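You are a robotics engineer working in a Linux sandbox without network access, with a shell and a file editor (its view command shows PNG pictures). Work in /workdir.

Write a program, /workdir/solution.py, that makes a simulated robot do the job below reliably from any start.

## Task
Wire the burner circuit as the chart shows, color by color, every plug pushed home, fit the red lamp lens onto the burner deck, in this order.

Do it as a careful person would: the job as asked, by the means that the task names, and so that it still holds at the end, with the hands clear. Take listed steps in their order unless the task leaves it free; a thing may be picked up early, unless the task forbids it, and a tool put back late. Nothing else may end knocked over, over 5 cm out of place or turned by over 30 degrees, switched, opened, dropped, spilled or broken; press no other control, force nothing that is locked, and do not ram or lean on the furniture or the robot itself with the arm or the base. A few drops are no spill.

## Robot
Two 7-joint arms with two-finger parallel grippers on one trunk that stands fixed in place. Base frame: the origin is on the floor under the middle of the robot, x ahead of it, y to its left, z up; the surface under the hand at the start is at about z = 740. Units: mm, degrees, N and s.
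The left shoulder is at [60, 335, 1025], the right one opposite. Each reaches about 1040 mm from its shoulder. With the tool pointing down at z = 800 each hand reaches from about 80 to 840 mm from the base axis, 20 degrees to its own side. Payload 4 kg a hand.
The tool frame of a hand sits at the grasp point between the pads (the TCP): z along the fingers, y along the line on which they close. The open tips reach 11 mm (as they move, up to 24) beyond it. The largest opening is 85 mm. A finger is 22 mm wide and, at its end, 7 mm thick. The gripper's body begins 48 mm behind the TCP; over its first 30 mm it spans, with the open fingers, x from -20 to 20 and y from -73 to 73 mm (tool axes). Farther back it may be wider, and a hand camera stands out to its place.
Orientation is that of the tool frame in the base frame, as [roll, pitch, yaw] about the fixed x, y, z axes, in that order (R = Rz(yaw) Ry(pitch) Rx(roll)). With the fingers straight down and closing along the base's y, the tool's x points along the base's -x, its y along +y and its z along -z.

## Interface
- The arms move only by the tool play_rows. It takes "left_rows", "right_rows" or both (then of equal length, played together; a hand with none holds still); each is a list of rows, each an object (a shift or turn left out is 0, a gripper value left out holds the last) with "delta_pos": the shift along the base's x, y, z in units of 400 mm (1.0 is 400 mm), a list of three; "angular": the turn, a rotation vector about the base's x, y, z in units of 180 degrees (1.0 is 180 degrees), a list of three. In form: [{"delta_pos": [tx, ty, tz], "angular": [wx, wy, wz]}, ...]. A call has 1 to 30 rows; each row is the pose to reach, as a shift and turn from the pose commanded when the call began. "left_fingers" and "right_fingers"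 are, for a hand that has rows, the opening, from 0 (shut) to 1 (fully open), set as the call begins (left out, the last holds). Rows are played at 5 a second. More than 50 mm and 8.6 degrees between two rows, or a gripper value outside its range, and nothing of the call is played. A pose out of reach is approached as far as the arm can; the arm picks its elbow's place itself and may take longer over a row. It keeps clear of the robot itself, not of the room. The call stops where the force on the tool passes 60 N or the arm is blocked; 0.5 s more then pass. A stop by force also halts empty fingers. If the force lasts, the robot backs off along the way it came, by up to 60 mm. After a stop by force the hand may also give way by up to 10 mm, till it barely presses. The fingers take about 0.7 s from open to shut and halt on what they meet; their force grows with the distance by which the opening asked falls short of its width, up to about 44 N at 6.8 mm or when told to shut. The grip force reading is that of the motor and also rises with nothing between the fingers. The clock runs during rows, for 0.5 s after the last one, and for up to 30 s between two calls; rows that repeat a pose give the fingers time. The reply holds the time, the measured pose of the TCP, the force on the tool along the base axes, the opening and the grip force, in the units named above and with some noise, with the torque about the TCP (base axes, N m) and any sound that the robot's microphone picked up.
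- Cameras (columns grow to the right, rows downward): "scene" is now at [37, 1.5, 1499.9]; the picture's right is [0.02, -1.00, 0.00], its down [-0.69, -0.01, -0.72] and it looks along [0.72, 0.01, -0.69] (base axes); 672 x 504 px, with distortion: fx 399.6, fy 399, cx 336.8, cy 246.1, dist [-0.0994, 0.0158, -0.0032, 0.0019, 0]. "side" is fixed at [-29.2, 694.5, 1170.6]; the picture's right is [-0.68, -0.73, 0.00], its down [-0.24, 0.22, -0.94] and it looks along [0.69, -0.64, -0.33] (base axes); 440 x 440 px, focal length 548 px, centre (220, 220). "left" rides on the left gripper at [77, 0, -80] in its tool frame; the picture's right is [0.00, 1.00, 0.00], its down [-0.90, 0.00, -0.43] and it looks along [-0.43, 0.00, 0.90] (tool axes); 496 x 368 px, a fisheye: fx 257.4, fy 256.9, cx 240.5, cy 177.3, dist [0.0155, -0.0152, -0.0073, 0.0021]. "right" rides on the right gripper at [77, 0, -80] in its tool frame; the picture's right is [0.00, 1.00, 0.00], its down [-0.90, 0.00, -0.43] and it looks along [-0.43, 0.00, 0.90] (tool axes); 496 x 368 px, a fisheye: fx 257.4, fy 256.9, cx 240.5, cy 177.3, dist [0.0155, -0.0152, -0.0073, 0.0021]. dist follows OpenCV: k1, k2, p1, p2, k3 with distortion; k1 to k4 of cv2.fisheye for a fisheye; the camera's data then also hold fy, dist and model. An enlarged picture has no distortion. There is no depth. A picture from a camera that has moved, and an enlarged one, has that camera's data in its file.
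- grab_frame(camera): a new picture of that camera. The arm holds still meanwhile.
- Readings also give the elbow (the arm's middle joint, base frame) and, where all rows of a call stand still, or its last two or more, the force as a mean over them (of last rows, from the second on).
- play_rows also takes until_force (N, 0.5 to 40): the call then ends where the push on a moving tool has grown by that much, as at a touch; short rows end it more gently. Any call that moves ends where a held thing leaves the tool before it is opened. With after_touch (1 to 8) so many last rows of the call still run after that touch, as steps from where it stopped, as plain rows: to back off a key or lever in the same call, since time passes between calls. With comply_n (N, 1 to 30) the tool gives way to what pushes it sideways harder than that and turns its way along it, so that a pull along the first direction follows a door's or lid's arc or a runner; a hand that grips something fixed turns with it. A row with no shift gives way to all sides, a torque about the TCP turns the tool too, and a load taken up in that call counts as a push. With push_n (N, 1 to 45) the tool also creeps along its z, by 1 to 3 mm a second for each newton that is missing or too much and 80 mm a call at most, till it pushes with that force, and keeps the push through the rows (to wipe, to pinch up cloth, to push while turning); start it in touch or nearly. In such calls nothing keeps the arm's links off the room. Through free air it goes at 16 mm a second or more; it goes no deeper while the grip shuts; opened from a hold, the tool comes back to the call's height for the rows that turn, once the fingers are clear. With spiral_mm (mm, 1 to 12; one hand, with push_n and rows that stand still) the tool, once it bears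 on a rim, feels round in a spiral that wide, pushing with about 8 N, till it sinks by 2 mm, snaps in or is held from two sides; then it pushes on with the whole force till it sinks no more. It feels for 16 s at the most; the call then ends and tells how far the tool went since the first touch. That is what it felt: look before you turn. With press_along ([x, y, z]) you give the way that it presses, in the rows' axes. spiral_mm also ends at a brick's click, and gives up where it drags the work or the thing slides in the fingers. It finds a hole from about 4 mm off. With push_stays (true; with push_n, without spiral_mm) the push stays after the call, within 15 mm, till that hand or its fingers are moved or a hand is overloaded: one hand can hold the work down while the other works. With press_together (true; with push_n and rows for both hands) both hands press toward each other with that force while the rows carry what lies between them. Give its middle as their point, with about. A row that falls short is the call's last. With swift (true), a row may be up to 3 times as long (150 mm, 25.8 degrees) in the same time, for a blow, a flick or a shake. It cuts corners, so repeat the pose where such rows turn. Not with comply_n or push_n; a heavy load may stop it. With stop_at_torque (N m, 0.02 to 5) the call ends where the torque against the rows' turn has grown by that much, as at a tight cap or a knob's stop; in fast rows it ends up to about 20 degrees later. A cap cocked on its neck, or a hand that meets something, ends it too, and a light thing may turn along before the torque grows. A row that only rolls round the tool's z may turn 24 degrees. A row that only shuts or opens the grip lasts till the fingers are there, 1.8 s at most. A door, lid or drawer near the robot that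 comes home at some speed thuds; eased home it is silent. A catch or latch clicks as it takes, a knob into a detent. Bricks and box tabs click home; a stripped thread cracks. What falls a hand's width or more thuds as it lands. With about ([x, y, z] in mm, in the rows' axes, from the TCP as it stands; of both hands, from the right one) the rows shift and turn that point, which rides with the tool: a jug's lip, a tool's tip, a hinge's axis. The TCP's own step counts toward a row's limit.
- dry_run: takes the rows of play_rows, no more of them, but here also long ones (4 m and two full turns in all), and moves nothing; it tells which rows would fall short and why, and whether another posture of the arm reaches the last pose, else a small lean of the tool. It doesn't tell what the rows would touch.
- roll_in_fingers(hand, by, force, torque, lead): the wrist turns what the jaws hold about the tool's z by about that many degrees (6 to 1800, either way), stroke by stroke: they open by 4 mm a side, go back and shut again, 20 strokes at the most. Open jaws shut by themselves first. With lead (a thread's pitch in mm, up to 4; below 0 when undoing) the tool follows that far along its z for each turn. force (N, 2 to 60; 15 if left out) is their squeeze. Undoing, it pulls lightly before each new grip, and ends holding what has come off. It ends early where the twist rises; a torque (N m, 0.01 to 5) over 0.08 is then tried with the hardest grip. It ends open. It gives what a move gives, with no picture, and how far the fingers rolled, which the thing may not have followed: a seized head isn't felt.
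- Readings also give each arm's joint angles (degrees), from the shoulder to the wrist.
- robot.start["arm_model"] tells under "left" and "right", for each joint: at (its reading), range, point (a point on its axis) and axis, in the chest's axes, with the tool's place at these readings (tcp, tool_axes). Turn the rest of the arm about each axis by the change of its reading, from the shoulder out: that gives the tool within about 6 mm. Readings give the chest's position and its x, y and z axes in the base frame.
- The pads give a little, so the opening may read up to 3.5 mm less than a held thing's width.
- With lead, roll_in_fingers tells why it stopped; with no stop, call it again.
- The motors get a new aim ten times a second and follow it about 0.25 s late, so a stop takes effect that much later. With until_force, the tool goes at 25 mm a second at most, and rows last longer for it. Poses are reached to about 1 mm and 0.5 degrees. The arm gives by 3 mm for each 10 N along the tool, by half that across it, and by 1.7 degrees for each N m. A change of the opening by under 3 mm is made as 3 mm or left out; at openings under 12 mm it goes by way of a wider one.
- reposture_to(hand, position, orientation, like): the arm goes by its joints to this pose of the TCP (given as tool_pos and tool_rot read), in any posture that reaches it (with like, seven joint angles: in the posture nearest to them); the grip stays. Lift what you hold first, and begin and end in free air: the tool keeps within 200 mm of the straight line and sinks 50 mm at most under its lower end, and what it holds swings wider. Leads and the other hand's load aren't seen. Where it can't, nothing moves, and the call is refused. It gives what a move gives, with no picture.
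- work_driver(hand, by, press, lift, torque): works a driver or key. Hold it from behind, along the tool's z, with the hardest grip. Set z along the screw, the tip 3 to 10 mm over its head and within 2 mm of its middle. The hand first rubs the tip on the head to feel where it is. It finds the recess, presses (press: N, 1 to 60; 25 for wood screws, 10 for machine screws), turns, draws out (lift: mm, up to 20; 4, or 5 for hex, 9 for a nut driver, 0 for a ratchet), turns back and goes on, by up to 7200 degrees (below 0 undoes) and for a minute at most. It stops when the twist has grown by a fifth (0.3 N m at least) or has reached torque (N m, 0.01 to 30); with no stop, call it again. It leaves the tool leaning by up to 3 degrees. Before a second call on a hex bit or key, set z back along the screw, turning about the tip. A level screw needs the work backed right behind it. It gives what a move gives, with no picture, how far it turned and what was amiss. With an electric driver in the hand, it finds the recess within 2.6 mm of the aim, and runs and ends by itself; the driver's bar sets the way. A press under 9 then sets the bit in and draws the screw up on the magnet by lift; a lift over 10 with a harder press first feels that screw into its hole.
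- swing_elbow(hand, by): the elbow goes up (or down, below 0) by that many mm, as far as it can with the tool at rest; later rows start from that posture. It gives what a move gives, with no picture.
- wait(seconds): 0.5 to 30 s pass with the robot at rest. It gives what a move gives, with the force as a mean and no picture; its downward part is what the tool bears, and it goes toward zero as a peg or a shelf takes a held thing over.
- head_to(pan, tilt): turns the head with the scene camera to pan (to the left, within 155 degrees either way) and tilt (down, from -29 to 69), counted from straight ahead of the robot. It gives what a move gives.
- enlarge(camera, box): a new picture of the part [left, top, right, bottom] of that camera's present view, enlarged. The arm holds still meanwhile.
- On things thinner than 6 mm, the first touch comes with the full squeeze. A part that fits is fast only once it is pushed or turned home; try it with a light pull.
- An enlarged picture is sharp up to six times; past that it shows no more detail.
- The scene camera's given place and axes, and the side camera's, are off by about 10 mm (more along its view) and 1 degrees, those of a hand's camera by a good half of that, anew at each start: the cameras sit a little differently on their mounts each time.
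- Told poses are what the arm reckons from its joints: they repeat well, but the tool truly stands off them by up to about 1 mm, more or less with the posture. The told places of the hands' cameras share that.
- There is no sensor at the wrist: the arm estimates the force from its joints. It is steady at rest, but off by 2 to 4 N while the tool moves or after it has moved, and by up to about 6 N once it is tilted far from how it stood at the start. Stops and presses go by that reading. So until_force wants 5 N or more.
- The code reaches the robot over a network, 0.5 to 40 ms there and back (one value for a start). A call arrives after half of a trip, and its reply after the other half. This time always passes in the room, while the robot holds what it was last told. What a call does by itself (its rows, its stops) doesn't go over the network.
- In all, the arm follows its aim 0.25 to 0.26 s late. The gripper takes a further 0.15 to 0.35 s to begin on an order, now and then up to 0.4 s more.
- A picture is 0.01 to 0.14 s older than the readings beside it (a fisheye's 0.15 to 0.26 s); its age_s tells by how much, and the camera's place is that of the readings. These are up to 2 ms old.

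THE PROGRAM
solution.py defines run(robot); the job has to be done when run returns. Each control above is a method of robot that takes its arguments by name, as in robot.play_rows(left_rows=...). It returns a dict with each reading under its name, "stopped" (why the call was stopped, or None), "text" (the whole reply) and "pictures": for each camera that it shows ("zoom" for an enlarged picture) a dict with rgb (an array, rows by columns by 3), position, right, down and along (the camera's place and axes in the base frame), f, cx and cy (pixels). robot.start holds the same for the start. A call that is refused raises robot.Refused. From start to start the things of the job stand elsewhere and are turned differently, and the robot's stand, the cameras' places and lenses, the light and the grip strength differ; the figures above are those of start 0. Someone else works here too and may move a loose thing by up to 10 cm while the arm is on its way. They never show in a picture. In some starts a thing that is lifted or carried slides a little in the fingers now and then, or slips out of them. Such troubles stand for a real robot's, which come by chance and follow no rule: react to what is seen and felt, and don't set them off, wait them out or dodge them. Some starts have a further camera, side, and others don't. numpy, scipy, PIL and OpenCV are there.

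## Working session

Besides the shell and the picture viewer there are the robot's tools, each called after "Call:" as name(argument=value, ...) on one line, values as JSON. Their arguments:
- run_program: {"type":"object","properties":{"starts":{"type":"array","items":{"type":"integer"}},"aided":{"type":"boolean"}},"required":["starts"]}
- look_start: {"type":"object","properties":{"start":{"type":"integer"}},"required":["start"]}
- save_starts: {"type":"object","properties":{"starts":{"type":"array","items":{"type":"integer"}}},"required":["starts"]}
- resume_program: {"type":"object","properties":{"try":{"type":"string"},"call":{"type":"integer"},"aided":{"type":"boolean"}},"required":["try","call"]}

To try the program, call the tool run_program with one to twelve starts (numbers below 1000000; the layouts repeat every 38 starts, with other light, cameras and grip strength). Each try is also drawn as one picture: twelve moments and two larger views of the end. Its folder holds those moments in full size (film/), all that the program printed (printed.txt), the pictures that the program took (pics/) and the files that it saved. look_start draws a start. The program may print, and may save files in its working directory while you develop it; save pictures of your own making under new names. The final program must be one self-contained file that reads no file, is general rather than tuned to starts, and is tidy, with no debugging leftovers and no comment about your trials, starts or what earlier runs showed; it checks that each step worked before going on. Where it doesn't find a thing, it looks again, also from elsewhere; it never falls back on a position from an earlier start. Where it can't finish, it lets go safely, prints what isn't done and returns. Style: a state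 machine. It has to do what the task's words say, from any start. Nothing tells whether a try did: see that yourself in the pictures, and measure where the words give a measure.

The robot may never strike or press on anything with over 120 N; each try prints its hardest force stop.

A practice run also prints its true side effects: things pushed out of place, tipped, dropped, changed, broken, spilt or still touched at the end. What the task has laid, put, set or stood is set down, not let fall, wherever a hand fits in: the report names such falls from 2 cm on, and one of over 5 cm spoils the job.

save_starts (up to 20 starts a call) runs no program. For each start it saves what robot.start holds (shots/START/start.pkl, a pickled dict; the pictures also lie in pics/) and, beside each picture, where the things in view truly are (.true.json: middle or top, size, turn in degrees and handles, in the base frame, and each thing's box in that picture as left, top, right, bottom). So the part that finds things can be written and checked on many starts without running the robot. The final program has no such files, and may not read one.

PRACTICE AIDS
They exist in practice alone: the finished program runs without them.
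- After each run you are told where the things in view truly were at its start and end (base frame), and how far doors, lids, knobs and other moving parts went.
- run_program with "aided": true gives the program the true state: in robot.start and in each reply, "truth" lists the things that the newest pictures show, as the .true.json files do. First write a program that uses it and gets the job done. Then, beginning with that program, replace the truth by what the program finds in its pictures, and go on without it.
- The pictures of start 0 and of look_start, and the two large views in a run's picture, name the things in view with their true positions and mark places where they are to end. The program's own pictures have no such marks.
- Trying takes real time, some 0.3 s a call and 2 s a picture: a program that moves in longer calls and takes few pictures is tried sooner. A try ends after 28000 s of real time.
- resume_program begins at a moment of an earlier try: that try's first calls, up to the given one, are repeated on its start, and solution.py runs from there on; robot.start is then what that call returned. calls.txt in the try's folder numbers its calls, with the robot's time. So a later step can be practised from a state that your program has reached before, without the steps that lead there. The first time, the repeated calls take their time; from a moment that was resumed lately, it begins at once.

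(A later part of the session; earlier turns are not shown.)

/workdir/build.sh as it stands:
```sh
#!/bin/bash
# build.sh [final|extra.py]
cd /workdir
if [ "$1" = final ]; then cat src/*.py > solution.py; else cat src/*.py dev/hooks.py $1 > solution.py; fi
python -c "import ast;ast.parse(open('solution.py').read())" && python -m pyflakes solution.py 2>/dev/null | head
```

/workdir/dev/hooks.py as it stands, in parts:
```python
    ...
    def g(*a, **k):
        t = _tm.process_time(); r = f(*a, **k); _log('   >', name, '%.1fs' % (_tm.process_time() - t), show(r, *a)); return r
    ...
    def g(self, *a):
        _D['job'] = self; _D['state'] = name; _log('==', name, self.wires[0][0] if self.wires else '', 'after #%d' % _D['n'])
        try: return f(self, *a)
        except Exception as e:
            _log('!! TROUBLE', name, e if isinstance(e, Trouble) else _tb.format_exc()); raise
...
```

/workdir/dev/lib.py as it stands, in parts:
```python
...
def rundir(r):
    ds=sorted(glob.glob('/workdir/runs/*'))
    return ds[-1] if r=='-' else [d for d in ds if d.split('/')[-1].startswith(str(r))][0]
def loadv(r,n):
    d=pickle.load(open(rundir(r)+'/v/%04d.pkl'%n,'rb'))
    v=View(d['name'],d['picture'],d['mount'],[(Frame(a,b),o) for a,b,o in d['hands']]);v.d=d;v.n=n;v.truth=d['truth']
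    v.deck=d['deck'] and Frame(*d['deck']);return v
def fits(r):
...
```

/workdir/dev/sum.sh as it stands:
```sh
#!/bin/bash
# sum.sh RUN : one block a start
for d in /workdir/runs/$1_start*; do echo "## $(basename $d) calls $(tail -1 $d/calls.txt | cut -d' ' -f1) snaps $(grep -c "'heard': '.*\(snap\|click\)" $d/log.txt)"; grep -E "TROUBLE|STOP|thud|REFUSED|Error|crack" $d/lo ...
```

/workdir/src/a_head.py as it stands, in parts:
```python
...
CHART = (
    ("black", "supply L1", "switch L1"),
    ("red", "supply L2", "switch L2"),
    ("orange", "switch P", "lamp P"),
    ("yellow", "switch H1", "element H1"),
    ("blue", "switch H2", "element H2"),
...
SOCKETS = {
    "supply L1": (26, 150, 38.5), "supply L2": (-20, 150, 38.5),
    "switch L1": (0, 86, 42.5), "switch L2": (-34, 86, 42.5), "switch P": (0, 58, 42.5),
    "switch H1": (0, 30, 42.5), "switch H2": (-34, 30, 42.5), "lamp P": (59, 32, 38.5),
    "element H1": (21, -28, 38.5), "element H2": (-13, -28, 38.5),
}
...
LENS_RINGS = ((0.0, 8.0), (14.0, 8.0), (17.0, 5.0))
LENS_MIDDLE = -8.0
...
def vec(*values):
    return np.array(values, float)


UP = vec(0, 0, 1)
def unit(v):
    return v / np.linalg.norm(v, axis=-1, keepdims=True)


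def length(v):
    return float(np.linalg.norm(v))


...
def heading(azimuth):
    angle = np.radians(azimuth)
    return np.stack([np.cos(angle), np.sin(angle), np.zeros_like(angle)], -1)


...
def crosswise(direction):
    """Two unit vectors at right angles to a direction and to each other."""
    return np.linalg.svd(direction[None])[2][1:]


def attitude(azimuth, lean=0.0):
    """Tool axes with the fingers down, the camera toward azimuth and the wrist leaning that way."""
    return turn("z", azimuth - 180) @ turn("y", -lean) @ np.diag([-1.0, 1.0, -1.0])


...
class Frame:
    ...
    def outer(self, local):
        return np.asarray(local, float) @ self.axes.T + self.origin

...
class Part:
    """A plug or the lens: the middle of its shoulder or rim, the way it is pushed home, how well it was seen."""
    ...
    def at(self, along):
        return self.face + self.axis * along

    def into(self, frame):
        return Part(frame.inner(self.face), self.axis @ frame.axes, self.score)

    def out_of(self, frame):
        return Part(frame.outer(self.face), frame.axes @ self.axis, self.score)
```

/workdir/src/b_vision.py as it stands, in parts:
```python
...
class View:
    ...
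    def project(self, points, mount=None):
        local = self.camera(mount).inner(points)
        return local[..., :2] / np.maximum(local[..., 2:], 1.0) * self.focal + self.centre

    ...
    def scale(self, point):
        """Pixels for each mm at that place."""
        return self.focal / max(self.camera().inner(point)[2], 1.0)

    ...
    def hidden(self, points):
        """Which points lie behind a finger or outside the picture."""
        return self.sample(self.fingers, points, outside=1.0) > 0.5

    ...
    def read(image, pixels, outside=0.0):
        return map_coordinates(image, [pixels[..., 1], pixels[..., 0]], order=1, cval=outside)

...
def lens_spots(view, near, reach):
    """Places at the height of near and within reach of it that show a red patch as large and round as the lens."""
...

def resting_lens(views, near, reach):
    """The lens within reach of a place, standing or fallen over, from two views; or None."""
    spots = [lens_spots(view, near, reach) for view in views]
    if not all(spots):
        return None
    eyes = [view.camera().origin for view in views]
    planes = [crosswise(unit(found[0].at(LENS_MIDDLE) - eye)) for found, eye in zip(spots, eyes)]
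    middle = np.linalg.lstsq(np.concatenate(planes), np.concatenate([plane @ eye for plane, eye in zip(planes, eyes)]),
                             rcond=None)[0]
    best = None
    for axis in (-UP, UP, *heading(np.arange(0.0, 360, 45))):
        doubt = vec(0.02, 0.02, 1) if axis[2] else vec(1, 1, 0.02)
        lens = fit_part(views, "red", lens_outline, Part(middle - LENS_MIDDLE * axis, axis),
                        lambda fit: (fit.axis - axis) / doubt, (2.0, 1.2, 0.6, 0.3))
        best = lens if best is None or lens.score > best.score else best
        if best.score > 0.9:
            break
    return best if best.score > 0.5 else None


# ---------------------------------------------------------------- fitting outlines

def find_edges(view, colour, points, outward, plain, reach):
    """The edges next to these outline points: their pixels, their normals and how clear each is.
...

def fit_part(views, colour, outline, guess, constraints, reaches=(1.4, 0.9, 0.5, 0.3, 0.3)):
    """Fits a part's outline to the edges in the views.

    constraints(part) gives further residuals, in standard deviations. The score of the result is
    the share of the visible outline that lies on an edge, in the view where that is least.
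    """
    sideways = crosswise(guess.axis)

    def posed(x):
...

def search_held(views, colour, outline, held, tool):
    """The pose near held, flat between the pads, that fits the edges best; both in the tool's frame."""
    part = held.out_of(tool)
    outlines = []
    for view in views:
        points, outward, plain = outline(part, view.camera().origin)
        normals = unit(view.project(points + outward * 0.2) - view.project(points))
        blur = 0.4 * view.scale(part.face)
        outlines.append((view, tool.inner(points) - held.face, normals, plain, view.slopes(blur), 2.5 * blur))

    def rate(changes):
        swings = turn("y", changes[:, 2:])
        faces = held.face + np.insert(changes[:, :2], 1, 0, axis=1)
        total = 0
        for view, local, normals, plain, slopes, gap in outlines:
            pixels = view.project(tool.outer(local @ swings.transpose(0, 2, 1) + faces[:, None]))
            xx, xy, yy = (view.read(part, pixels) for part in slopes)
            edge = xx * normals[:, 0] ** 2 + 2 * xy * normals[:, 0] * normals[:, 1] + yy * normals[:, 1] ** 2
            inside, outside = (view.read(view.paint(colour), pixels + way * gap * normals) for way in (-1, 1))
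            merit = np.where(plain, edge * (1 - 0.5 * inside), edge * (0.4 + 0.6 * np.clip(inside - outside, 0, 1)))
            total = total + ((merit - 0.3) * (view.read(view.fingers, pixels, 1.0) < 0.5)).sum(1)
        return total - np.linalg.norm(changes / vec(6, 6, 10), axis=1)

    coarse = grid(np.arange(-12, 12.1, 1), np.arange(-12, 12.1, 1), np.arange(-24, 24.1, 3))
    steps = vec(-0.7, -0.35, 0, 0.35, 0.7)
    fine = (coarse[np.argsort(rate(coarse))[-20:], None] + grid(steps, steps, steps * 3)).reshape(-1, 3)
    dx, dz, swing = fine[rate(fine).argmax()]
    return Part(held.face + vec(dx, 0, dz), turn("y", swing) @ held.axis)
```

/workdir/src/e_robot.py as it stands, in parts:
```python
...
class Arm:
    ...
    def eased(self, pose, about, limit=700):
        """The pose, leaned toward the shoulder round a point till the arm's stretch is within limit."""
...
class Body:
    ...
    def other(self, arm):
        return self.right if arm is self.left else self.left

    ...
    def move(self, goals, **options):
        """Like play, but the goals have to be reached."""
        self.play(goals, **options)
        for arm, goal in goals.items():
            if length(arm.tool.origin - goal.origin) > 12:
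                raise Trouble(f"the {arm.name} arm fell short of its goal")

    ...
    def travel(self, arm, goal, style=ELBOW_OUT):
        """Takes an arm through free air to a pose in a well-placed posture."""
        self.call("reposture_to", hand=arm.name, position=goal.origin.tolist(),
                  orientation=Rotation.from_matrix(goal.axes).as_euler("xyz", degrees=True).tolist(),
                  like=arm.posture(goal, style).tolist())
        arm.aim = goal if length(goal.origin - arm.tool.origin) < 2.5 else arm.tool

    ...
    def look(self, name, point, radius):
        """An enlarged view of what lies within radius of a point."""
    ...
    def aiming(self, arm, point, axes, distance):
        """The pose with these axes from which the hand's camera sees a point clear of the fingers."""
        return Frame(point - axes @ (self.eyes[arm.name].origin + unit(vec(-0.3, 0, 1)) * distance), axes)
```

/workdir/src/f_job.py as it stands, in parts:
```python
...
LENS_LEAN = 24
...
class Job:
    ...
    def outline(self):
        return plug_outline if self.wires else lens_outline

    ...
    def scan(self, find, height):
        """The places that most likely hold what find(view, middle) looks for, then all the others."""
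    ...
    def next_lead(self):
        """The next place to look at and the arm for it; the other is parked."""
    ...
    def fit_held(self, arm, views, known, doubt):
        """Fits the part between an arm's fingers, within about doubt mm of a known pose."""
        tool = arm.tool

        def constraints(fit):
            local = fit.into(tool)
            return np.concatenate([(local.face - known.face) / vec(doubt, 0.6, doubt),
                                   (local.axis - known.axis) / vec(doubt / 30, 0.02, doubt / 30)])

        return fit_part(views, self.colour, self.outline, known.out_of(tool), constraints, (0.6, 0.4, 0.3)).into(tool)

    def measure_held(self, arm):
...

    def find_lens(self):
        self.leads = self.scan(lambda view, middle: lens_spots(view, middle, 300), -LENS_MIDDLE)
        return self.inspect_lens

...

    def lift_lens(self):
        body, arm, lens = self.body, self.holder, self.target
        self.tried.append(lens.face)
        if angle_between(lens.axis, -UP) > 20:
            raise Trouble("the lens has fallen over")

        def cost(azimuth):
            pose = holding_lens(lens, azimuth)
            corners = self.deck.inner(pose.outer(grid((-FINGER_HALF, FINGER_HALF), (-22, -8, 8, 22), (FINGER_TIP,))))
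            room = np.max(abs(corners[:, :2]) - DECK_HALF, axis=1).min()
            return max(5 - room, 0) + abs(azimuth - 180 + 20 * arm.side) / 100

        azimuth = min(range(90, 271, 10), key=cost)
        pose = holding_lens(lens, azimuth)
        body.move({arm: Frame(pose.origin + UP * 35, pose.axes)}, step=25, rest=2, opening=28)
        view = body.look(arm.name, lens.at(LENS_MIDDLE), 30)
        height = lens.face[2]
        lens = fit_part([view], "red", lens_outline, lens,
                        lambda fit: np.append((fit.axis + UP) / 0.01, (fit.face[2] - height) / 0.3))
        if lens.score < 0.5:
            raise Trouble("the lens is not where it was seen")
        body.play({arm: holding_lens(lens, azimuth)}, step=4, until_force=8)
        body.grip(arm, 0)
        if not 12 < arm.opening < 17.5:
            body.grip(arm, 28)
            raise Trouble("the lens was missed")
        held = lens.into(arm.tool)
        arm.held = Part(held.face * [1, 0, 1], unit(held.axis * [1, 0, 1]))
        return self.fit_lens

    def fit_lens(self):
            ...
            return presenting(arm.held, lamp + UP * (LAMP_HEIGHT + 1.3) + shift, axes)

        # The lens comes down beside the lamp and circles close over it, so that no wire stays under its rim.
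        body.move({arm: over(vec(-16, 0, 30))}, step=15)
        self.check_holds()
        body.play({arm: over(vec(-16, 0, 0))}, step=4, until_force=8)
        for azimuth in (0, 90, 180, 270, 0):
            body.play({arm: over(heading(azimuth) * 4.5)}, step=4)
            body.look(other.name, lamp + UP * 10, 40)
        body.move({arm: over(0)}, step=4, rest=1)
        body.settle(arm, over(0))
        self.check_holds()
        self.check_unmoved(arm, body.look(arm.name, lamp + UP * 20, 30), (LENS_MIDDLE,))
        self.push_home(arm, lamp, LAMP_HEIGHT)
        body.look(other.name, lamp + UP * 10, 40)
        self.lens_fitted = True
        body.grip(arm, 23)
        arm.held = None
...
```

View /workdir/view/a.png

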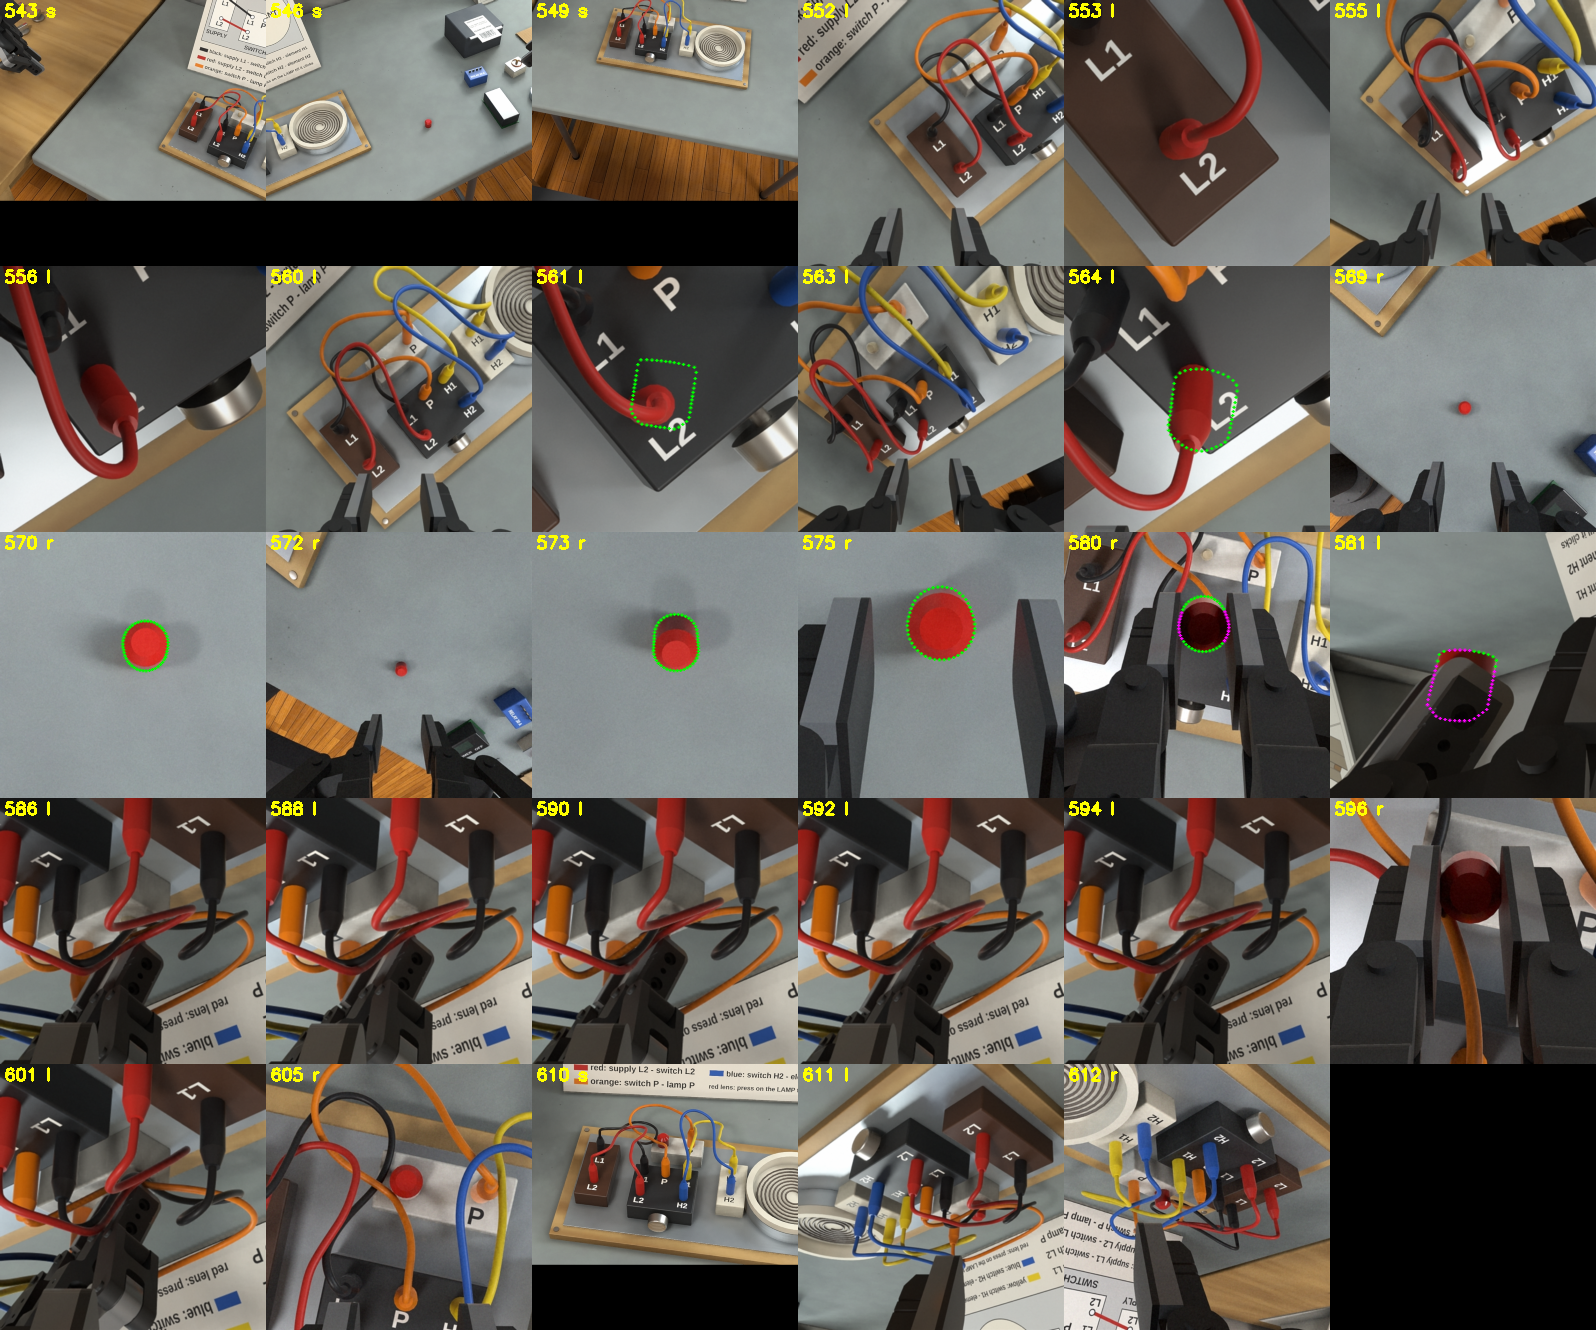

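```bash
cd /workdir && python - <<'E'
s=open('src/b_vision.py').read()
a=s.index('def fit_part('); b=s.index('def search_held(')
s=s[:a]+'''def fit_part(views, colour, outline, guess, constraints, reaches=(1.4, 0.9, 0.5, 0.3, 0.3), slack=(0.3, 0.3)):
    """Fits a part's outline to the edges in the views, each of which may be off by its slack.

    constraints(part) gives further residuals, in standard deviations. The score of the result is
    the share of the visible outline that lies on an edge, in the view where that is least.
    """
    sideways = crosswise(guess.axis)

    def posed(x):
        return Part(guess.face + x[:3], unit(guess.axis + x[3:5] @ sideways / 20))

    def drawn(x, index):
        camera = views[index].camera()
        points, outward, plain = outline(posed(x), camera.origin)
        return points + camera.axes[:, :2] @ x[5 + 3 * index:7 + 3 * index] * slack[index], outward, plain

    def misses(x, index):
        pixels, normals, _ = edges[index]
        return np.sum((views[index].project(drawn(x, index)[0]) - pixels) * normals, 1) + x[7 + 3 * index] / 2

    def residuals(x):
        parts = [constraints(posed(x)), x[5:]]
        for index, view in enumerate(views):
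            miss, soft = misses(x, index), max(0.5 * reach * view.scale(guess.face), 0.8)
            parts.append(edges[index][2] * miss / np.sqrt(1 + (miss / soft) ** 2) / 1.2)
        return np.concatenate(parts)

    x = np.zeros(5 + 3 * len(views))
    for reach in reaches:
        edges = [find_edges(view, colour, *drawn(x, index), reach) for index, view in enumerate(views)]
        x = least_squares(residuals, x, max_nfev=8).x
    shares = []
    for index, view in enumerate(views):
        close = abs(misses(x, index)) < max(0.3 * view.scale(guess.face), 1.2)
        shares.append(np.sum(close & (edges[index][2] > 0.3)) / max(np.sum(~view.hidden(drawn(x, index)[0])), 8))
    part = posed(x)
    part.score = float(min(shares))
    return part


'''+s[b:]
a=s.index('def resting_lens('); b=s.index('# ---------------------------------------------------------------- fitting outlines')
s=s[:a]+'''def resting_lens(views, spots, table):
    """The lens, standing or fallen over, from its spot in each of two views; or None."""
    eyes = [view.camera().origin for view in views]
    planes = [crosswise(unit(spot - eye)) for spot, eye in zip(spots, eyes)]
    middle = np.linalg.lstsq(np.concatenate(planes), np.concatenate([plane @ eye for plane, eye in zip(planes, eyes)]),
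                             rcond=None)[0]

    def fit(axis):
        doubt = vec(0.01, 0.01, 1) if axis[2] else vec(1, 1, 0.02)
        return fit_part(views, "red", lens_outline, Part(middle - LENS_MIDDLE * axis, axis),
                        lambda lens: (lens.axis - axis) / doubt, (2.0, 1.2, 0.6, 0.3))

    lens = fit(-UP)
    if lens.score < 0.9:
        lens = max([lens, *map(fit, heading(np.arange(0.0, 360, 45)))], key=lambda lens: lens.score)
    if lens.axis[2] < -0.9 and 2.2 < lens.face[2] - table < 5:
        lens = Part(lens.at(-LENS_RINGS[1][0]), UP, lens.score)
    return lens if lens.score > 0.6 else None


'''+s[b:]
open('src/b_vision.py','w').write(s)
s=open('src/f_job.py').read()
s=s.replace('''        return fit_part(views, self.colour, self.outline, known.out_of(tool), constraints, (0.6, 0.4, 0.3)).into(tool)''',
'''        return fit_part(views, self.colour, self.outline, known.out_of(tool), constraints,
                        (0.6, 0.4, 0.3), (0.1, 0.3)).into(tool)''')
a=s.index('    def find_lens('); b=s.index('    def lift_lens(')
s=s[:a]+'''    def lens_spots(self, view, near, reach=300):
        """The spots in a view that may be the lens, leaving out the red plugs."""
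        plugs = view.project(self.deck.outer([SOCKETS[name] for name in CHART[1][1:]]) + UP * 16)
        return [spot for spot in lens_spots(view, near, reach)
                if np.linalg.norm(plugs - view.project(spot.at(LENS_MIDDLE)), axis=1).min() > 22 * view.scale(near)]

    def find_lens(self):
        self.leads = self.scan(self.lens_spots, -LENS_MIDDLE)
        return self.inspect_lens

    def inspect_lens(self):
        """Looks at the most promising place from two sides."""
        body = self.body
        place, arm = self.next_lead()
        views, places = [], []
        for lean, distance in ((-LENS_LEAN, 270), (15, 260)):
            pose = arm.eased(body.aiming(arm, place, attitude(arm.azimuth + 180, lean), distance), place)
            if not views:
                body.travel(arm, pose)
            body.move({arm: pose}, rest=2, opening=30)
            spots = self.lens_spots(body.look(arm.name, place, 130), place, 60 if views else 150)
            if not spots:
                return self.inspect_lens
            place = spots[0].at(LENS_MIDDLE)
            places.append(place)
            views.append(body.look(arm.name, place, 40))
        self.holder, self.target = arm, resting_lens(views, places, self.deck.origin[2])
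        return self.inspect_lens if self.target is None else self.lift_lens

'''+s[b:]
s=s.replace("            body.look(other.name, lamp + UP * 10, 40)\n","").replace("        body.look(other.name, lamp + UP * 10, 40)\n","")
open('src/f_job.py','w').write(s)
E
cat > dev/t5.py <<'E'
exec(open('/workdir/dev/lib.py').read())
for r,a,b,p in (('020',535,538,(502,-292,748)),('020',570,573,(502,-292,748)),('018',51,57,(438,-186,748)),('020',561,564,(550,140,748))):
    V=[loadv(r,a),loadv(r,b)]; p=vec(*p)
    t=time.time();print(resting_lens(V,[lens_spots(v,p,45)[0].at(-8) for v in V],739.4),time.time()-t)
F=fits('020'); E=[]
L=open(rundir('020')+'/log.txt').read().split('\n')
import re
for l in L:
    m=re.match(r'   > fit_part \S+ \[(\d+), (\d+)\].* s(\S+) err',l)
    if not m: continue
    V=[loadv('020',int(m[1])),loadv('020',int(m[2]))]; g=F[V[0].n][0]; c=V[0].d['colour']
    if V[0].d['state']=='catch_plug': f=fit_part(V,c,plug_outline,g,lambda f:(f.face-g.face)/4)
    else:
        tool=V[0].hands[V[0].name=='right'][0]; k=g.into(tool)
        f=fit_part(V,c,plug_outline,g,lambda f:np.r_[(f.into(tool).face-k.face)/vec(2,.6,2),(f.into(tool).axis-k.axis)/vec(.07,.02,.07)],(.6,.4,.3),(.1,.3))
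    T=[t['centre'] for t in V[1].truth if t['name']==c+' bullet plug']
    e=lambda p:min(length(p.at(-9)-t) for t in T)
    E.append((V[0].d['state']=='catch_plug',e(g),e(f),g.score,f.score))
E=np.array(E)
for k in (0,1): print(E[E[:,0]==k].mean(0),E[E[:,0]==k].max(0),E[E[:,0]==k].min(0))
E
python dev/t5.py | sed 's/\(\.[0-9][0-9]\)[0-9]*/\1/g'; ./build.sh
```

```text
Part(face=array([ 501.93, -292.21,  740.08]), axis=array([-0.,  0., -1.]), score=0.91) 0.21
Part(face=array([ 501.91, -292.17,  740.38]), axis=array([-0.,  0., -1.]), score=0.93) 0.20
Part(face=array([ 438.26, -186.4 ,  739.42]), axis=array([-0., -0., -1.]), score=0.97) 0.23
None 1.54
[0.   1.29 1.07 0.57 0.93] [0.   2.13 1.5  0.94 1.  ] [0.   0.62 0.59 0.41 0.85]
[1.   1.78 1.82 0.76 0.9 ] [ 1.   23.22 23.23  0.97  0.97] [1.   0.24 0.37 0.5  0.83]
```

Call:
run_program(starts=[1,3,4,5,8], aided=true)

```text
start 1: the program ran to its end; ended at 946 s after 713 calls; force stops 0; side effects: none; picture: runs/021_start1/film.png
truly, at the start (base frame, mm): black wire middle [665.0, 360.0, 743.0]; black bullet plug middle [653.0, 273.0, 745.0], turned -174.0 degrees; black bullet plug middle [682.0, 270.0, 745.0], turned -179.0 degrees; red wire middle [404.0, 305.0, 743.0]; red bullet plug middle [418.0, 215.0, 745.0], turned -161.0 degrees; red bullet plug middle [458.0, 232.0, 745.0], turned 32.0 degrees; orange wire middle [586.0, 381.0, 743.0]; orange bullet plug middle [555.0, 291.0, 745.0], turned -9.0 degrees; orange bullet plug middle [596.0, 296.0, 745.0], turned -10.0 degrees; yellow wire middle [786.0, -256.0, 743.0]; yellow bullet plug middle [730.0, -183.0, 745.0], turned 27.0 degrees; yellow bullet plug middle [771.0, -166.0, 745.0], turned 27.0 degrees; blue wire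 middle [555.0, -325.0, 743.0]; blue bullet plug middle [579.0, -236.0, 745.0], turned 135.0 degrees; blue bullet plug middle [617.0, -257.0, 745.0], turned -18.0 degrees; burner deck middle [598.0, 45.0, 764.0], turned -90.0 degrees
truly, at the end (base frame, mm): black wire middle [641.0, 158.0, 797.0]; black bullet plug middle [624.0, 195.0, 787.0], turned -165.0 degrees; black bullet plug middle [598.0, 131.0, 791.0], turned 107.0 degrees; red wire middle [613.0, 158.0, 822.0]; red bullet plug middle [578.0, 195.0, 787.0], turned -157.0 degrees; red bullet plug middle [564.0, 131.0, 791.0], turned 107.0 degrees; orange wire middle [663.0, 121.0, 798.0]; orange bullet plug middle [598.0, 103.0, 791.0], turned -114.0 degrees; orange bullet plug middle [657.0, 77.0, 787.0], turned 111.0 degrees; yellow wire middle [650.0, 55.0, 815.0]; yellow bullet plug middle [619.0, 17.0, 787.0], turned -1.0 degrees; yellow bullet plug middle [598.0, 75.0, 791.0], turned 109.0 degrees; blue wire middle [617.0, 58.0, 829.0]; blue bullet plug middle [585.0, 17.0, 788.0], turned -9.0 degrees; blue bullet plug middle [564.0, 75.0, 791.0], turned 106.0 degrees; burner deck middle [598.0, 45.0, 764.0], turned -90.0 degrees
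the black plug is not where it was seen
the black plug is not where it was seen
the lens has moved in the fingers
the lens has moved in the fingers
the lens has moved in the fingers
the lens has moved in the fingers
the lens has moved in the fingers
the lens has moved in the fingers
the lens has moved in the fingers
the lens has moved in the fingers

start 3: the program ran to its end; ended at 615 s after 490 calls; force stops 0; side effects: none; picture: runs/021_start3/film.png
truly, at the start (base frame, mm): black wire middle [694.0, 280.0, 743.0]; black bullet plug middle [639.0, 207.0, 745.0], turned 151.0 degrees; black bullet plug middle [680.0, 189.0, 745.0], turned -18.0 degrees; red wire middle [561.0, 270.0, 744.0]; red bullet plug middle [544.0, 185.0, 746.0], turned 159.0 degrees; red bullet plug middle [583.0, 179.0, 745.0], turned -178.0 degrees; orange wire middle [510.0, 298.0, 744.0]; orange bullet plug middle [462.0, 216.0, 745.0], turned -17.0 degrees; orange bullet plug middle [505.0, 212.0, 745.0], turned -21.0 degrees; yellow wire middle [677.0, -405.0, 743.0]; yellow bullet plug middle [692.0, -315.0, 745.0], turned -19.0 degrees; yellow bullet plug middle [732.0, -332.0, 745.0], turned -19.0 degrees; blue wire middle [585.0, -366.0, 743.0]; blue bullet plug middle [529.0, -294.0, 745.0], turned -173.0 degrees; blue bullet plug middle [570.0, -276.0, 745.0], turned 35.0 degrees; burner deck middle [598.0, -55.0, 764.0], turned -90.0 degrees
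truly, at the end (base frame, mm): black wire middle [649.0, 50.0, 814.0]; black bullet plug middle [624.0, 95.0, 787.0], turned -164.0 degrees; black bullet plug middle [598.0, 31.0, 791.0], turned 108.0 degrees; red wire middle [572.0, 81.0, 872.0]; red bullet plug middle [564.0, 31.0, 791.0], turned 179.0 degrees; red bullet plug middle [578.0, 95.0, 787.0], turned -169.0 degrees; orange wire middle [445.0, -92.0, 745.0]; orange bullet plug middle [432.0, -204.0, 746.0], turned -41.0 degrees; orange bullet plug middle [375.0, -70.0, 746.0], turned 154.0 degrees; yellow wire middle [677.0, -405.0, 743.0]; yellow bullet plug middle [692.0, -315.0, 745.0], turned -19.0 degrees; yellow bullet plug middle [732.0, -332.0, 745.0], turned -19.0 degrees; blue wire middle [585.0, -366.0, 743.0]; blue bullet plug middle [529.0, -294.0, 745.0], turned -173.0 degrees; blue bullet plug middle [570.0, -276.0, 745.0], turned 35.0 degrees; burner deck middle [598.0, -55.0, 764.0], turned -90.0 degrees
the orange plug was missed
the orange plug was missed
the orange plug was missed
the orange plug slipped out
the orange plug was missed
the right arm fell short of its goal
the right arm fell short of its goal
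the right arm fell short of its goal
the right arm fell short of its goal
the right arm fell short of its goal
the right arm fell short of its goal
not done: the orange wire from switch P to lamp P
not done: the yellow wire from switch H1 to element H1
not done: the blue wire from switch H2 to element H2
not done: the red lens on the lamp

start 4: the program ran to its end; ended at 764 s after 584 calls; force stops 0; side effects: none; picture: runs/021_start4/film.png
truly, at the start (base frame, mm): black wire middle [740.0, 323.0, 743.0]; black bullet plug middle [723.0, 233.0, 745.0], turned 177.0 degrees; black bullet plug middle [767.0, 235.0, 745.0], turned 8.0 degrees; red wire middle [627.0, 381.0, 744.0]; red bullet plug middle [644.0, 289.0, 746.0], turned 166.0 degrees; red bullet plug middle [681.0, 311.0, 745.0], turned -159.0 degrees; orange wire middle [639.0, 313.0, 743.0]; orange bullet plug middle [620.0, 224.0, 745.0], turned 3.0 degrees; orange bullet plug middle [665.0, 225.0, 745.0], turned 4.0 degrees; yellow wire middle [722.0, -328.0, 743.0]; yellow bullet plug middle [701.0, -238.0, 745.0], turned 3.0 degrees; yellow bullet plug middle [745.0, -239.0, 745.0], turned 4.0 degrees; blue wire middle [638.0, -390.0, 743.0]; blue bullet plug middle [598.0, -308.0, 745.0], turned 176.0 degrees; blue bullet plug middle [641.0, -299.0, 745.0], turned 23.0 degrees; burner deck middle [648.0, -5.0, 764.0], turned -90.0 degrees
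truly, at the end (base frame, mm): black wire middle [692.0, 108.0, 798.0]; black bullet plug middle [674.0, 145.0, 787.0], turned -168.0 degrees; black bullet plug middle [648.0, 81.0, 791.0], turned 111.0 degrees; red wire middle [663.0, 108.0, 820.0]; red bullet plug middle [628.0, 145.0, 787.0], turned -154.0 degrees; red bullet plug middle [614.0, 81.0, 791.0], turned 106.0 degrees; orange wire middle [697.0, 83.0, 833.0]; orange bullet plug middle [707.0, 27.0, 787.0], turned -177.0 degrees; orange bullet plug middle [648.0, 53.0, 791.0], turned -145.0 degrees; yellow wire middle [697.0, 2.0, 808.0]; yellow bullet plug middle [669.0, -33.0, 787.0], turned -2.0 degrees; yellow bullet plug middle [648.0, 25.0, 791.0], turned 108.0 degrees; blue wire middle [667.0, 4.0, 825.0]; blue bullet plug middle [635.0, -33.0, 787.0], turned -6.0 degrees; blue bullet plug middle [614.0, 25.0, 791.0], turned 104.0 degrees; burner deck middle [648.0, -5.0, 764.0], turned -90.0 degrees
the yellow plug has moved in the fingers
the blue plug has moved in the fingers

start 5: the program ran to its end; ended at 750 s after 564 calls; force stops 0; side effects: none; picture: runs/021_start5/film.png
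truly, at the start (base frame, mm): black wire middle [807.0, 272.0, 743.0]; black bullet plug middle [787.0, 183.0, 745.0], turned 175.0 degrees; black bullet plug middle [831.0, 184.0, 745.0], turned 6.0 degrees; red wire middle [613.0, 297.0, 743.0]; red bullet plug middle [596.0, 208.0, 745.0], turned 179.0 degrees; red bullet plug middle [640.0, 210.0, 745.0], turned 13.0 degrees; orange wire middle [544.0, 273.0, 743.0]; orange bullet plug middle [486.0, 202.0, 745.0], turned -19.0 degrees; orange bullet plug middle [526.0, 183.0, 745.0], turned -23.0 degrees; yellow wire middle [619.0, -446.0, 743.0]; yellow bullet plug middle [645.0, -357.0, 745.0], turned 133.0 degrees; yellow bullet plug middle [683.0, -381.0, 746.0], turned 57.0 degrees; blue wire middle [682.0, -375.0, 743.0]; blue bullet plug middle [674.0, -284.0, 745.0], turned 169.0 degrees; blue bullet plug middle [718.0, -291.0, 745.0], turned -2.0 degrees; burner deck middle [598.0, -55.0, 764.0], turned -90.0 degrees
truly, at the end (base frame, mm): black wire middle [645.0, 52.0, 805.0]; black bullet plug middle [624.0, 95.0, 787.0], turned -160.0 degrees; black bullet plug middle [598.0, 31.0, 791.0], turned 106.0 degrees; red wire middle [574.0, 83.0, 872.0]; red bullet plug middle [564.0, 32.0, 791.0], turned -173.0 degrees; red bullet plug middle [578.0, 95.0, 787.0], turned 175.0 degrees; orange wire middle [657.0, 19.0, 810.0]; orange bullet plug middle [598.0, 3.0, 791.0], turned -105.0 degrees; orange bullet plug middle [657.0, -23.0, 787.0], turned 108.0 degrees; yellow wire middle [649.0, -43.0, 850.0]; yellow bullet plug middle [598.0, -25.0, 791.0], turned 59.0 degrees; yellow bullet plug middle [619.0, -83.0, 787.0], turned 13.0 degrees; blue wire middle [618.0, -48.0, 822.0]; blue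 bullet plug middle [585.0, -83.0, 787.0], turned -6.0 degrees; blue bullet plug middle [564.0, -25.0, 791.0], turned 104.0 degrees; burner deck middle [598.0, -55.0, 764.0], turned -90.0 degrees

start 8: the program ran to its end; ended at 795 s after 583 calls; force stops 0; side effects: none; picture: runs/021_start8/film.png
truly, at the start (base frame, mm): black wire middle [630.0, 341.0, 743.0]; black bullet plug middle [605.0, 252.0, 745.0], turned 173.0 degrees; black bullet plug middle [649.0, 251.0, 745.0], turned 3.0 degrees; red wire middle [458.0, 382.0, 743.0]; red bullet plug middle [441.0, 293.0, 745.0], turned 180.0 degrees; red bullet plug middle [485.0, 295.0, 745.0], turned 13.0 degrees; orange wire middle [299.0, 339.0, 743.0]; orange bullet plug middle [303.0, 248.0, 745.0], turned 23.0 degrees; orange bullet plug middle [345.0, 261.0, 745.0], turned 19.0 degrees; yellow wire middle [547.0, -266.0, 743.0]; yellow bullet plug middle [527.0, -177.0, 745.0], turned 2.0 degrees; yellow bullet plug middle [571.0, -178.0, 745.0], turned 3.0 degrees; blue wire middle [415.0, -280.0, 743.0]; blue bullet plug middle [450.0, -195.0, 745.0], turned 128.0 degrees; blue bullet plug middle [486.0, -222.0, 745.0], turned -25.0 degrees; burner deck middle [498.0, 45.0, 764.0], turned -90.0 degrees
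truly, at the end (base frame, mm): black wire middle [545.0, 154.0, 802.0]; black bullet plug middle [524.0, 195.0, 787.0], turned -166.0 degrees; black bullet plug middle [498.0, 131.0, 791.0], turned 108.0 degrees; red wire middle [511.0, 161.0, 816.0]; red bullet plug middle [478.0, 195.0, 787.0], turned -160.0 degrees; red bullet plug middle [464.0, 131.0, 791.0], turned 108.0 degrees; orange wire middle [567.0, 102.0, 799.0]; orange bullet plug middle [498.0, 103.0, 791.0], turned -121.0 degrees; orange bullet plug middle [557.0, 77.0, 787.0], turned 113.0 degrees; yellow wire middle [550.0, 54.0, 817.0]; yellow bullet plug middle [519.0, 17.0, 787.0], turned 0.0 degrees; yellow bullet plug middle [498.0, 75.0, 791.0], turned 108.0 degrees; blue wire middle [517.0, 51.0, 826.0]; blue bullet plug middle [485.0, 17.0, 787.0], turned 1.0 degrees; blue bullet plug middle [464.0, 75.0, 791.0], turned 99.0 degrees; burner deck middle [498.0, 45.0, 764.0], turned -90.0 degrees
reposture_to was refused: it found no way there; nothing moved
the lens has moved in the fingers
```

```bash
cd /workdir; dev/sum.sh 021
```

```text
## 021_start1 calls 713 snaps 11
37:!! TROUBLE lift_wire the black plug is not where it was seen
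52:!! TROUBLE lift_wire the black plug is not where it was seen
577:!! TROUBLE fit_lens the lens has moved in the fingers
592:!! TROUBLE fit_lens the lens has moved in the fingers
607:!! TROUBLE fit_lens the lens has moved in the fingers
622:!! TROUBLE fit_lens the lens has moved in the fingers
637:!! TROUBLE fit_lens the lens has moved in the fingers
652:!! TROUBLE fit_lens the lens has moved in the fingers
667:!! TROUBLE fit_lens the lens has moved in the fingers
682:!! TROUBLE fit_lens the lens has moved in the fingers
## 021_start3 calls 490 snaps 4
231:!! TROUBLE lift_wire the orange plug was missed
251:!! TROUBLE lift_wire the orange plug was missed
271:!! TROUBLE lift_wire the orange plug was missed
293:  #302 413s repo L[ 393.4 -109.1 1093.8] F[ 1. -0.  2.] w0.0 q[ 15  35 -79  84  60  76 114]  {'heard': 'thud, thud', 'stopped 
296:!! TROUBLE catch_plug the orange plug slipped out
380:!! TROUBLE catch_plug the orange plug was missed
400:!! TROUBLE catch_plug the right arm fell short of its goal
420:!! TROUBLE catch_plug the right arm fell short of its goal
440:!! TROUBLE catch_plug the right arm fell short of its goal
460:!! TROUBLE catch_plug the right arm fell short of its goal
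480:!! TROUBLE catch_plug the right arm fell short of its goal
500:!! TROUBLE catch_plug the right arm fell short of its goal
## 021_start4 calls 584 snaps 11
381:!! TROUBLE insert_plug the yellow plug has moved in the fingers
489:!! TROUBLE insert_plug the blue plug has moved in the fingers
## 021_start5 calls 564 snaps 11
## 021_start8 calls 582 snaps 11
428:  #437 REFUSED reposture_to was refused: it found no way there; nothing moved
429:!! TROUBLE lift_wire reposture_to was refused: it found no way there; nothing moved
550:!! TROUBLE fit_lens the lens has moved in the fingers
```

```bash
cd /workdir; sed -n '219,231p;285,298p' runs/021_start3/log.txt | cut -c1-230; echo ...; sed -n '368,400p' runs/021_start3/log.txt | grep -v hanging_plug | cut -c1-170
```

```text
== inspect_wire orange after #230
  #231 298s repo L[427.4 260.1 903.8] F[-1.  0.  1.] w20.3 q[-28  30 -55 111  30  55  48]   
  #232 299s play L[427.4 260.1 903.7] F[-1. -0.  1.] w20.3   
   > lying_plugs 0.3s [233] [472.8 214.1 745.1] tilt 90.0 az 321 s0.85 err[ 1.8  0.1 -0.9] truetilt 87 | [452.5 206.8 745.1] tilt 90.0 az 288 s0.85 err[-0.5 -0.2 -0.9] truetilt 91 | [432.9 248.9 745.1] tilt 90.0 az 337 s0.74 err[-
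== lift_wire orange after #233
  #234 302s play L[470.5 215.8 794.9] F[-1. -0.  1.] w20.3   
   > lying_plugs 0.1s [235] [470.8 216.1 745.1] tilt 90.0 az 323 s0.90 err[-0.2  2.1 -0.9] truetilt 87 | [457.8 228.  745.1] tilt 90.0 az 129 s0.61 err[-13.2  14.   -0.9] truetilt 87
   > fit_part 0.1s [235] [470.1 214.9 745.2] tilt 90.0 az 323 s0.78 err[-0.9  0.9 -0.8] truetilt 87
  #236 303s play L[467.7 216.5 777.4] F[-0. -1.  2.] w20.3   
  #237 304s play L[468.4 216.9 774.7] F[1. 0. 5.] w20.3 {'until_force': 8} {'stopped in row 4 (left hand)': 'the force on the tool changed by as much as was asked; the commanded p'} STOP stopped in row 4 (left hand): the force on 
  #238 306s play L[467.3 217.  774.5] F[2. 0. 4.] w0.0   
  #239 308s play L[467.3 217.  774.5] F[2. 0. 1.] w22.0   
!! TROUBLE lift_wire the orange plug was missed
   > lying_plugs 0.1s [295] [443.7 203.5 745.1] tilt 90.0 az 283 s1.00 err[-1.3 -0.5 -0.9] truetilt 93 | [437.8 220.9 745.1] tilt 90.0 az 116 s0.69 err[-7.2 16.9 -0.9] truetilt 93
   > fit_part 0.1s [295] [444.7 204.7 745.1] tilt 90.5 az 284 s0.93 err[-0.3  0.7 -0.9] truetilt 93
  #296 401s play L[443.9 207.  776.5] F[ 1. -0.  0.] w22.0   
  #297 403s play L[444.3 207.2 771. ] F[ 1. -1. -0.] w22.0 {'until_force': 8} {'stopped in row 4 (left hand)': 'the force on the tool changed by as much as was asked; the commanded p'} STOP stopped in row 4 (left hand): the force 
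  #298 404s play L[444.3 207.2 771.1] F[ 1. -0. -0.] w9.4   
  #299 406s play L[443.6 207.3 821.2] F[ 1. -1. -1.] w9.1   
  #300 408s play L[ 446.2  196.  1080.1] F[ 0.  1. -2.] w9.1   
  #301 409s play L[ 427.6  196.4 1100.3] F[ 2. -0. -1.] w9.1   
  #302 413s repo L[ 393.4 -109.1 1093.8] F[ 1. -0.  2.] w0.0 q[ 15  35 -79  84  60  76 114]  {'heard': 'thud, thud', 'stopped (left hand)': 'the held thing left the tool; the commanded pose is now the measured o'} STOP stopped (le
== catch_plug orange after #302
  #303 416s play R[ 367.  -231.9  986.9] F[-2. -2. -1.] w85.0   
!! TROUBLE catch_plug the orange plug slipped out
== recover orange after #303
  #304 418s play L[ 393.9 -108.8 1093.8] F[-1.  0.  0.] w30.1   
...
   > fit_part 0.4s [373, 374] [ 414.3 -184.4  896.7] tilt 18.1 az 230 s0.74 err[ 0.3 -0.4 -0.3] truetilt 18
  #375 498s wait L[ 382.7 -141.6 1101.6] F[0. 0. 1.] w10.5   
   > fit_part 0.4s [376, 377] [ 414.7 -182.4  897.1] tilt 17.4 az 227 s0.74 err[ 0.7 -0.4  0.1] truetilt 18
  #378 500s wait L[ 382.7 -141.6 1101.6] F[1. 0. 1.] w10.5   
   > fit_part 0.4s [379, 380] [ 414.8 -182.4  897.1] tilt 17.4 az 227 s0.79 err[ 0.8 -0.4  0.1] truetilt 18
  #381 502s play R[ 412.1 -183.3  920.7] F[-1.  0. -1.] w31.8   
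  #382 504s play R[ 412.1 -183.2  920.8] F[-1. -2. -1.] w0.0   
  #383 506s play R[ 412.1 -183.2  920.8] F[-1. -2. -1.] w28.0   
  #384 508s play R[ 360.9 -225.3  968.5] F[-0. -1. -1.] w28.0   
!! TROUBLE catch_plug the orange plug was missed
== recover orange after #384
== hang_wire orange after #384
  #385 509s play R[ 307.6 -270.3 1008.1] F[ 0. -1. -1.] w28.0   
  #386 511s repo R[ 379.9 -440.5 1019.9] F[-1. -1. -1.] w28.0 q[ -73   85 -147  116   63  107  163]   
  #387 513s play L[ 368.4 -175.1 1101. ] F[2. 1. 1.] w10.5   
== catch_plug orange after #387
  #388 515s play R[ 367.3 -231.6  986.8] F[-1. -3. -2.] w84.7   
   > fit_part 0.4s [389, 390] [ 412.3 -197.6  896.1] tilt 17.3 az 252 s0.84 err[0.3 0.4 0.1] truetilt 18
  #391 518s wait L[ 368.6 -174.6 1101.7] F[-0. -0. -0.] w10.5   
   > fit_part 0.4s [392, 393] [ 412.5 -197.3  896. ] tilt 17.5 az 251 s0.83 err[ 0.5  0.7 -0. ] truetilt 18
  #394 519s play R[ 388.3 -213.4  934.4] F[-1. -0. -2.] w44.8  {'right hand out of reach, approached as f': 'row 3 (row 3: the arm would meet the other arm; short by 7.0 
   > fit_part 0.4s [395, 396] [ 410.9 -197.6  896.5] tilt 16.7 az 255 s0.67 err[-1.1  0.4  0.5] truetilt 18
  #397 521s wait L[ 368.7 -174.5 1101.7] F[-0.  1. -0.] w10.5   
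   > fit_part 0.4s [398, 399] [ 412.5 -197.4  896. ] tilt 17.3 az 252 s0.82 err[0.5 0.6 0. ] truetilt 18
  #400 523s play R[ 388.6 -213.1  934.3] F[-0. -1. -1.] w31.8  {'right hand out of reach, approached as f': 'row 1 (row 1: the arm would meet the other arm; short by 8.0 
!! TROUBLE catch_plug the right arm fell short of its goal
```

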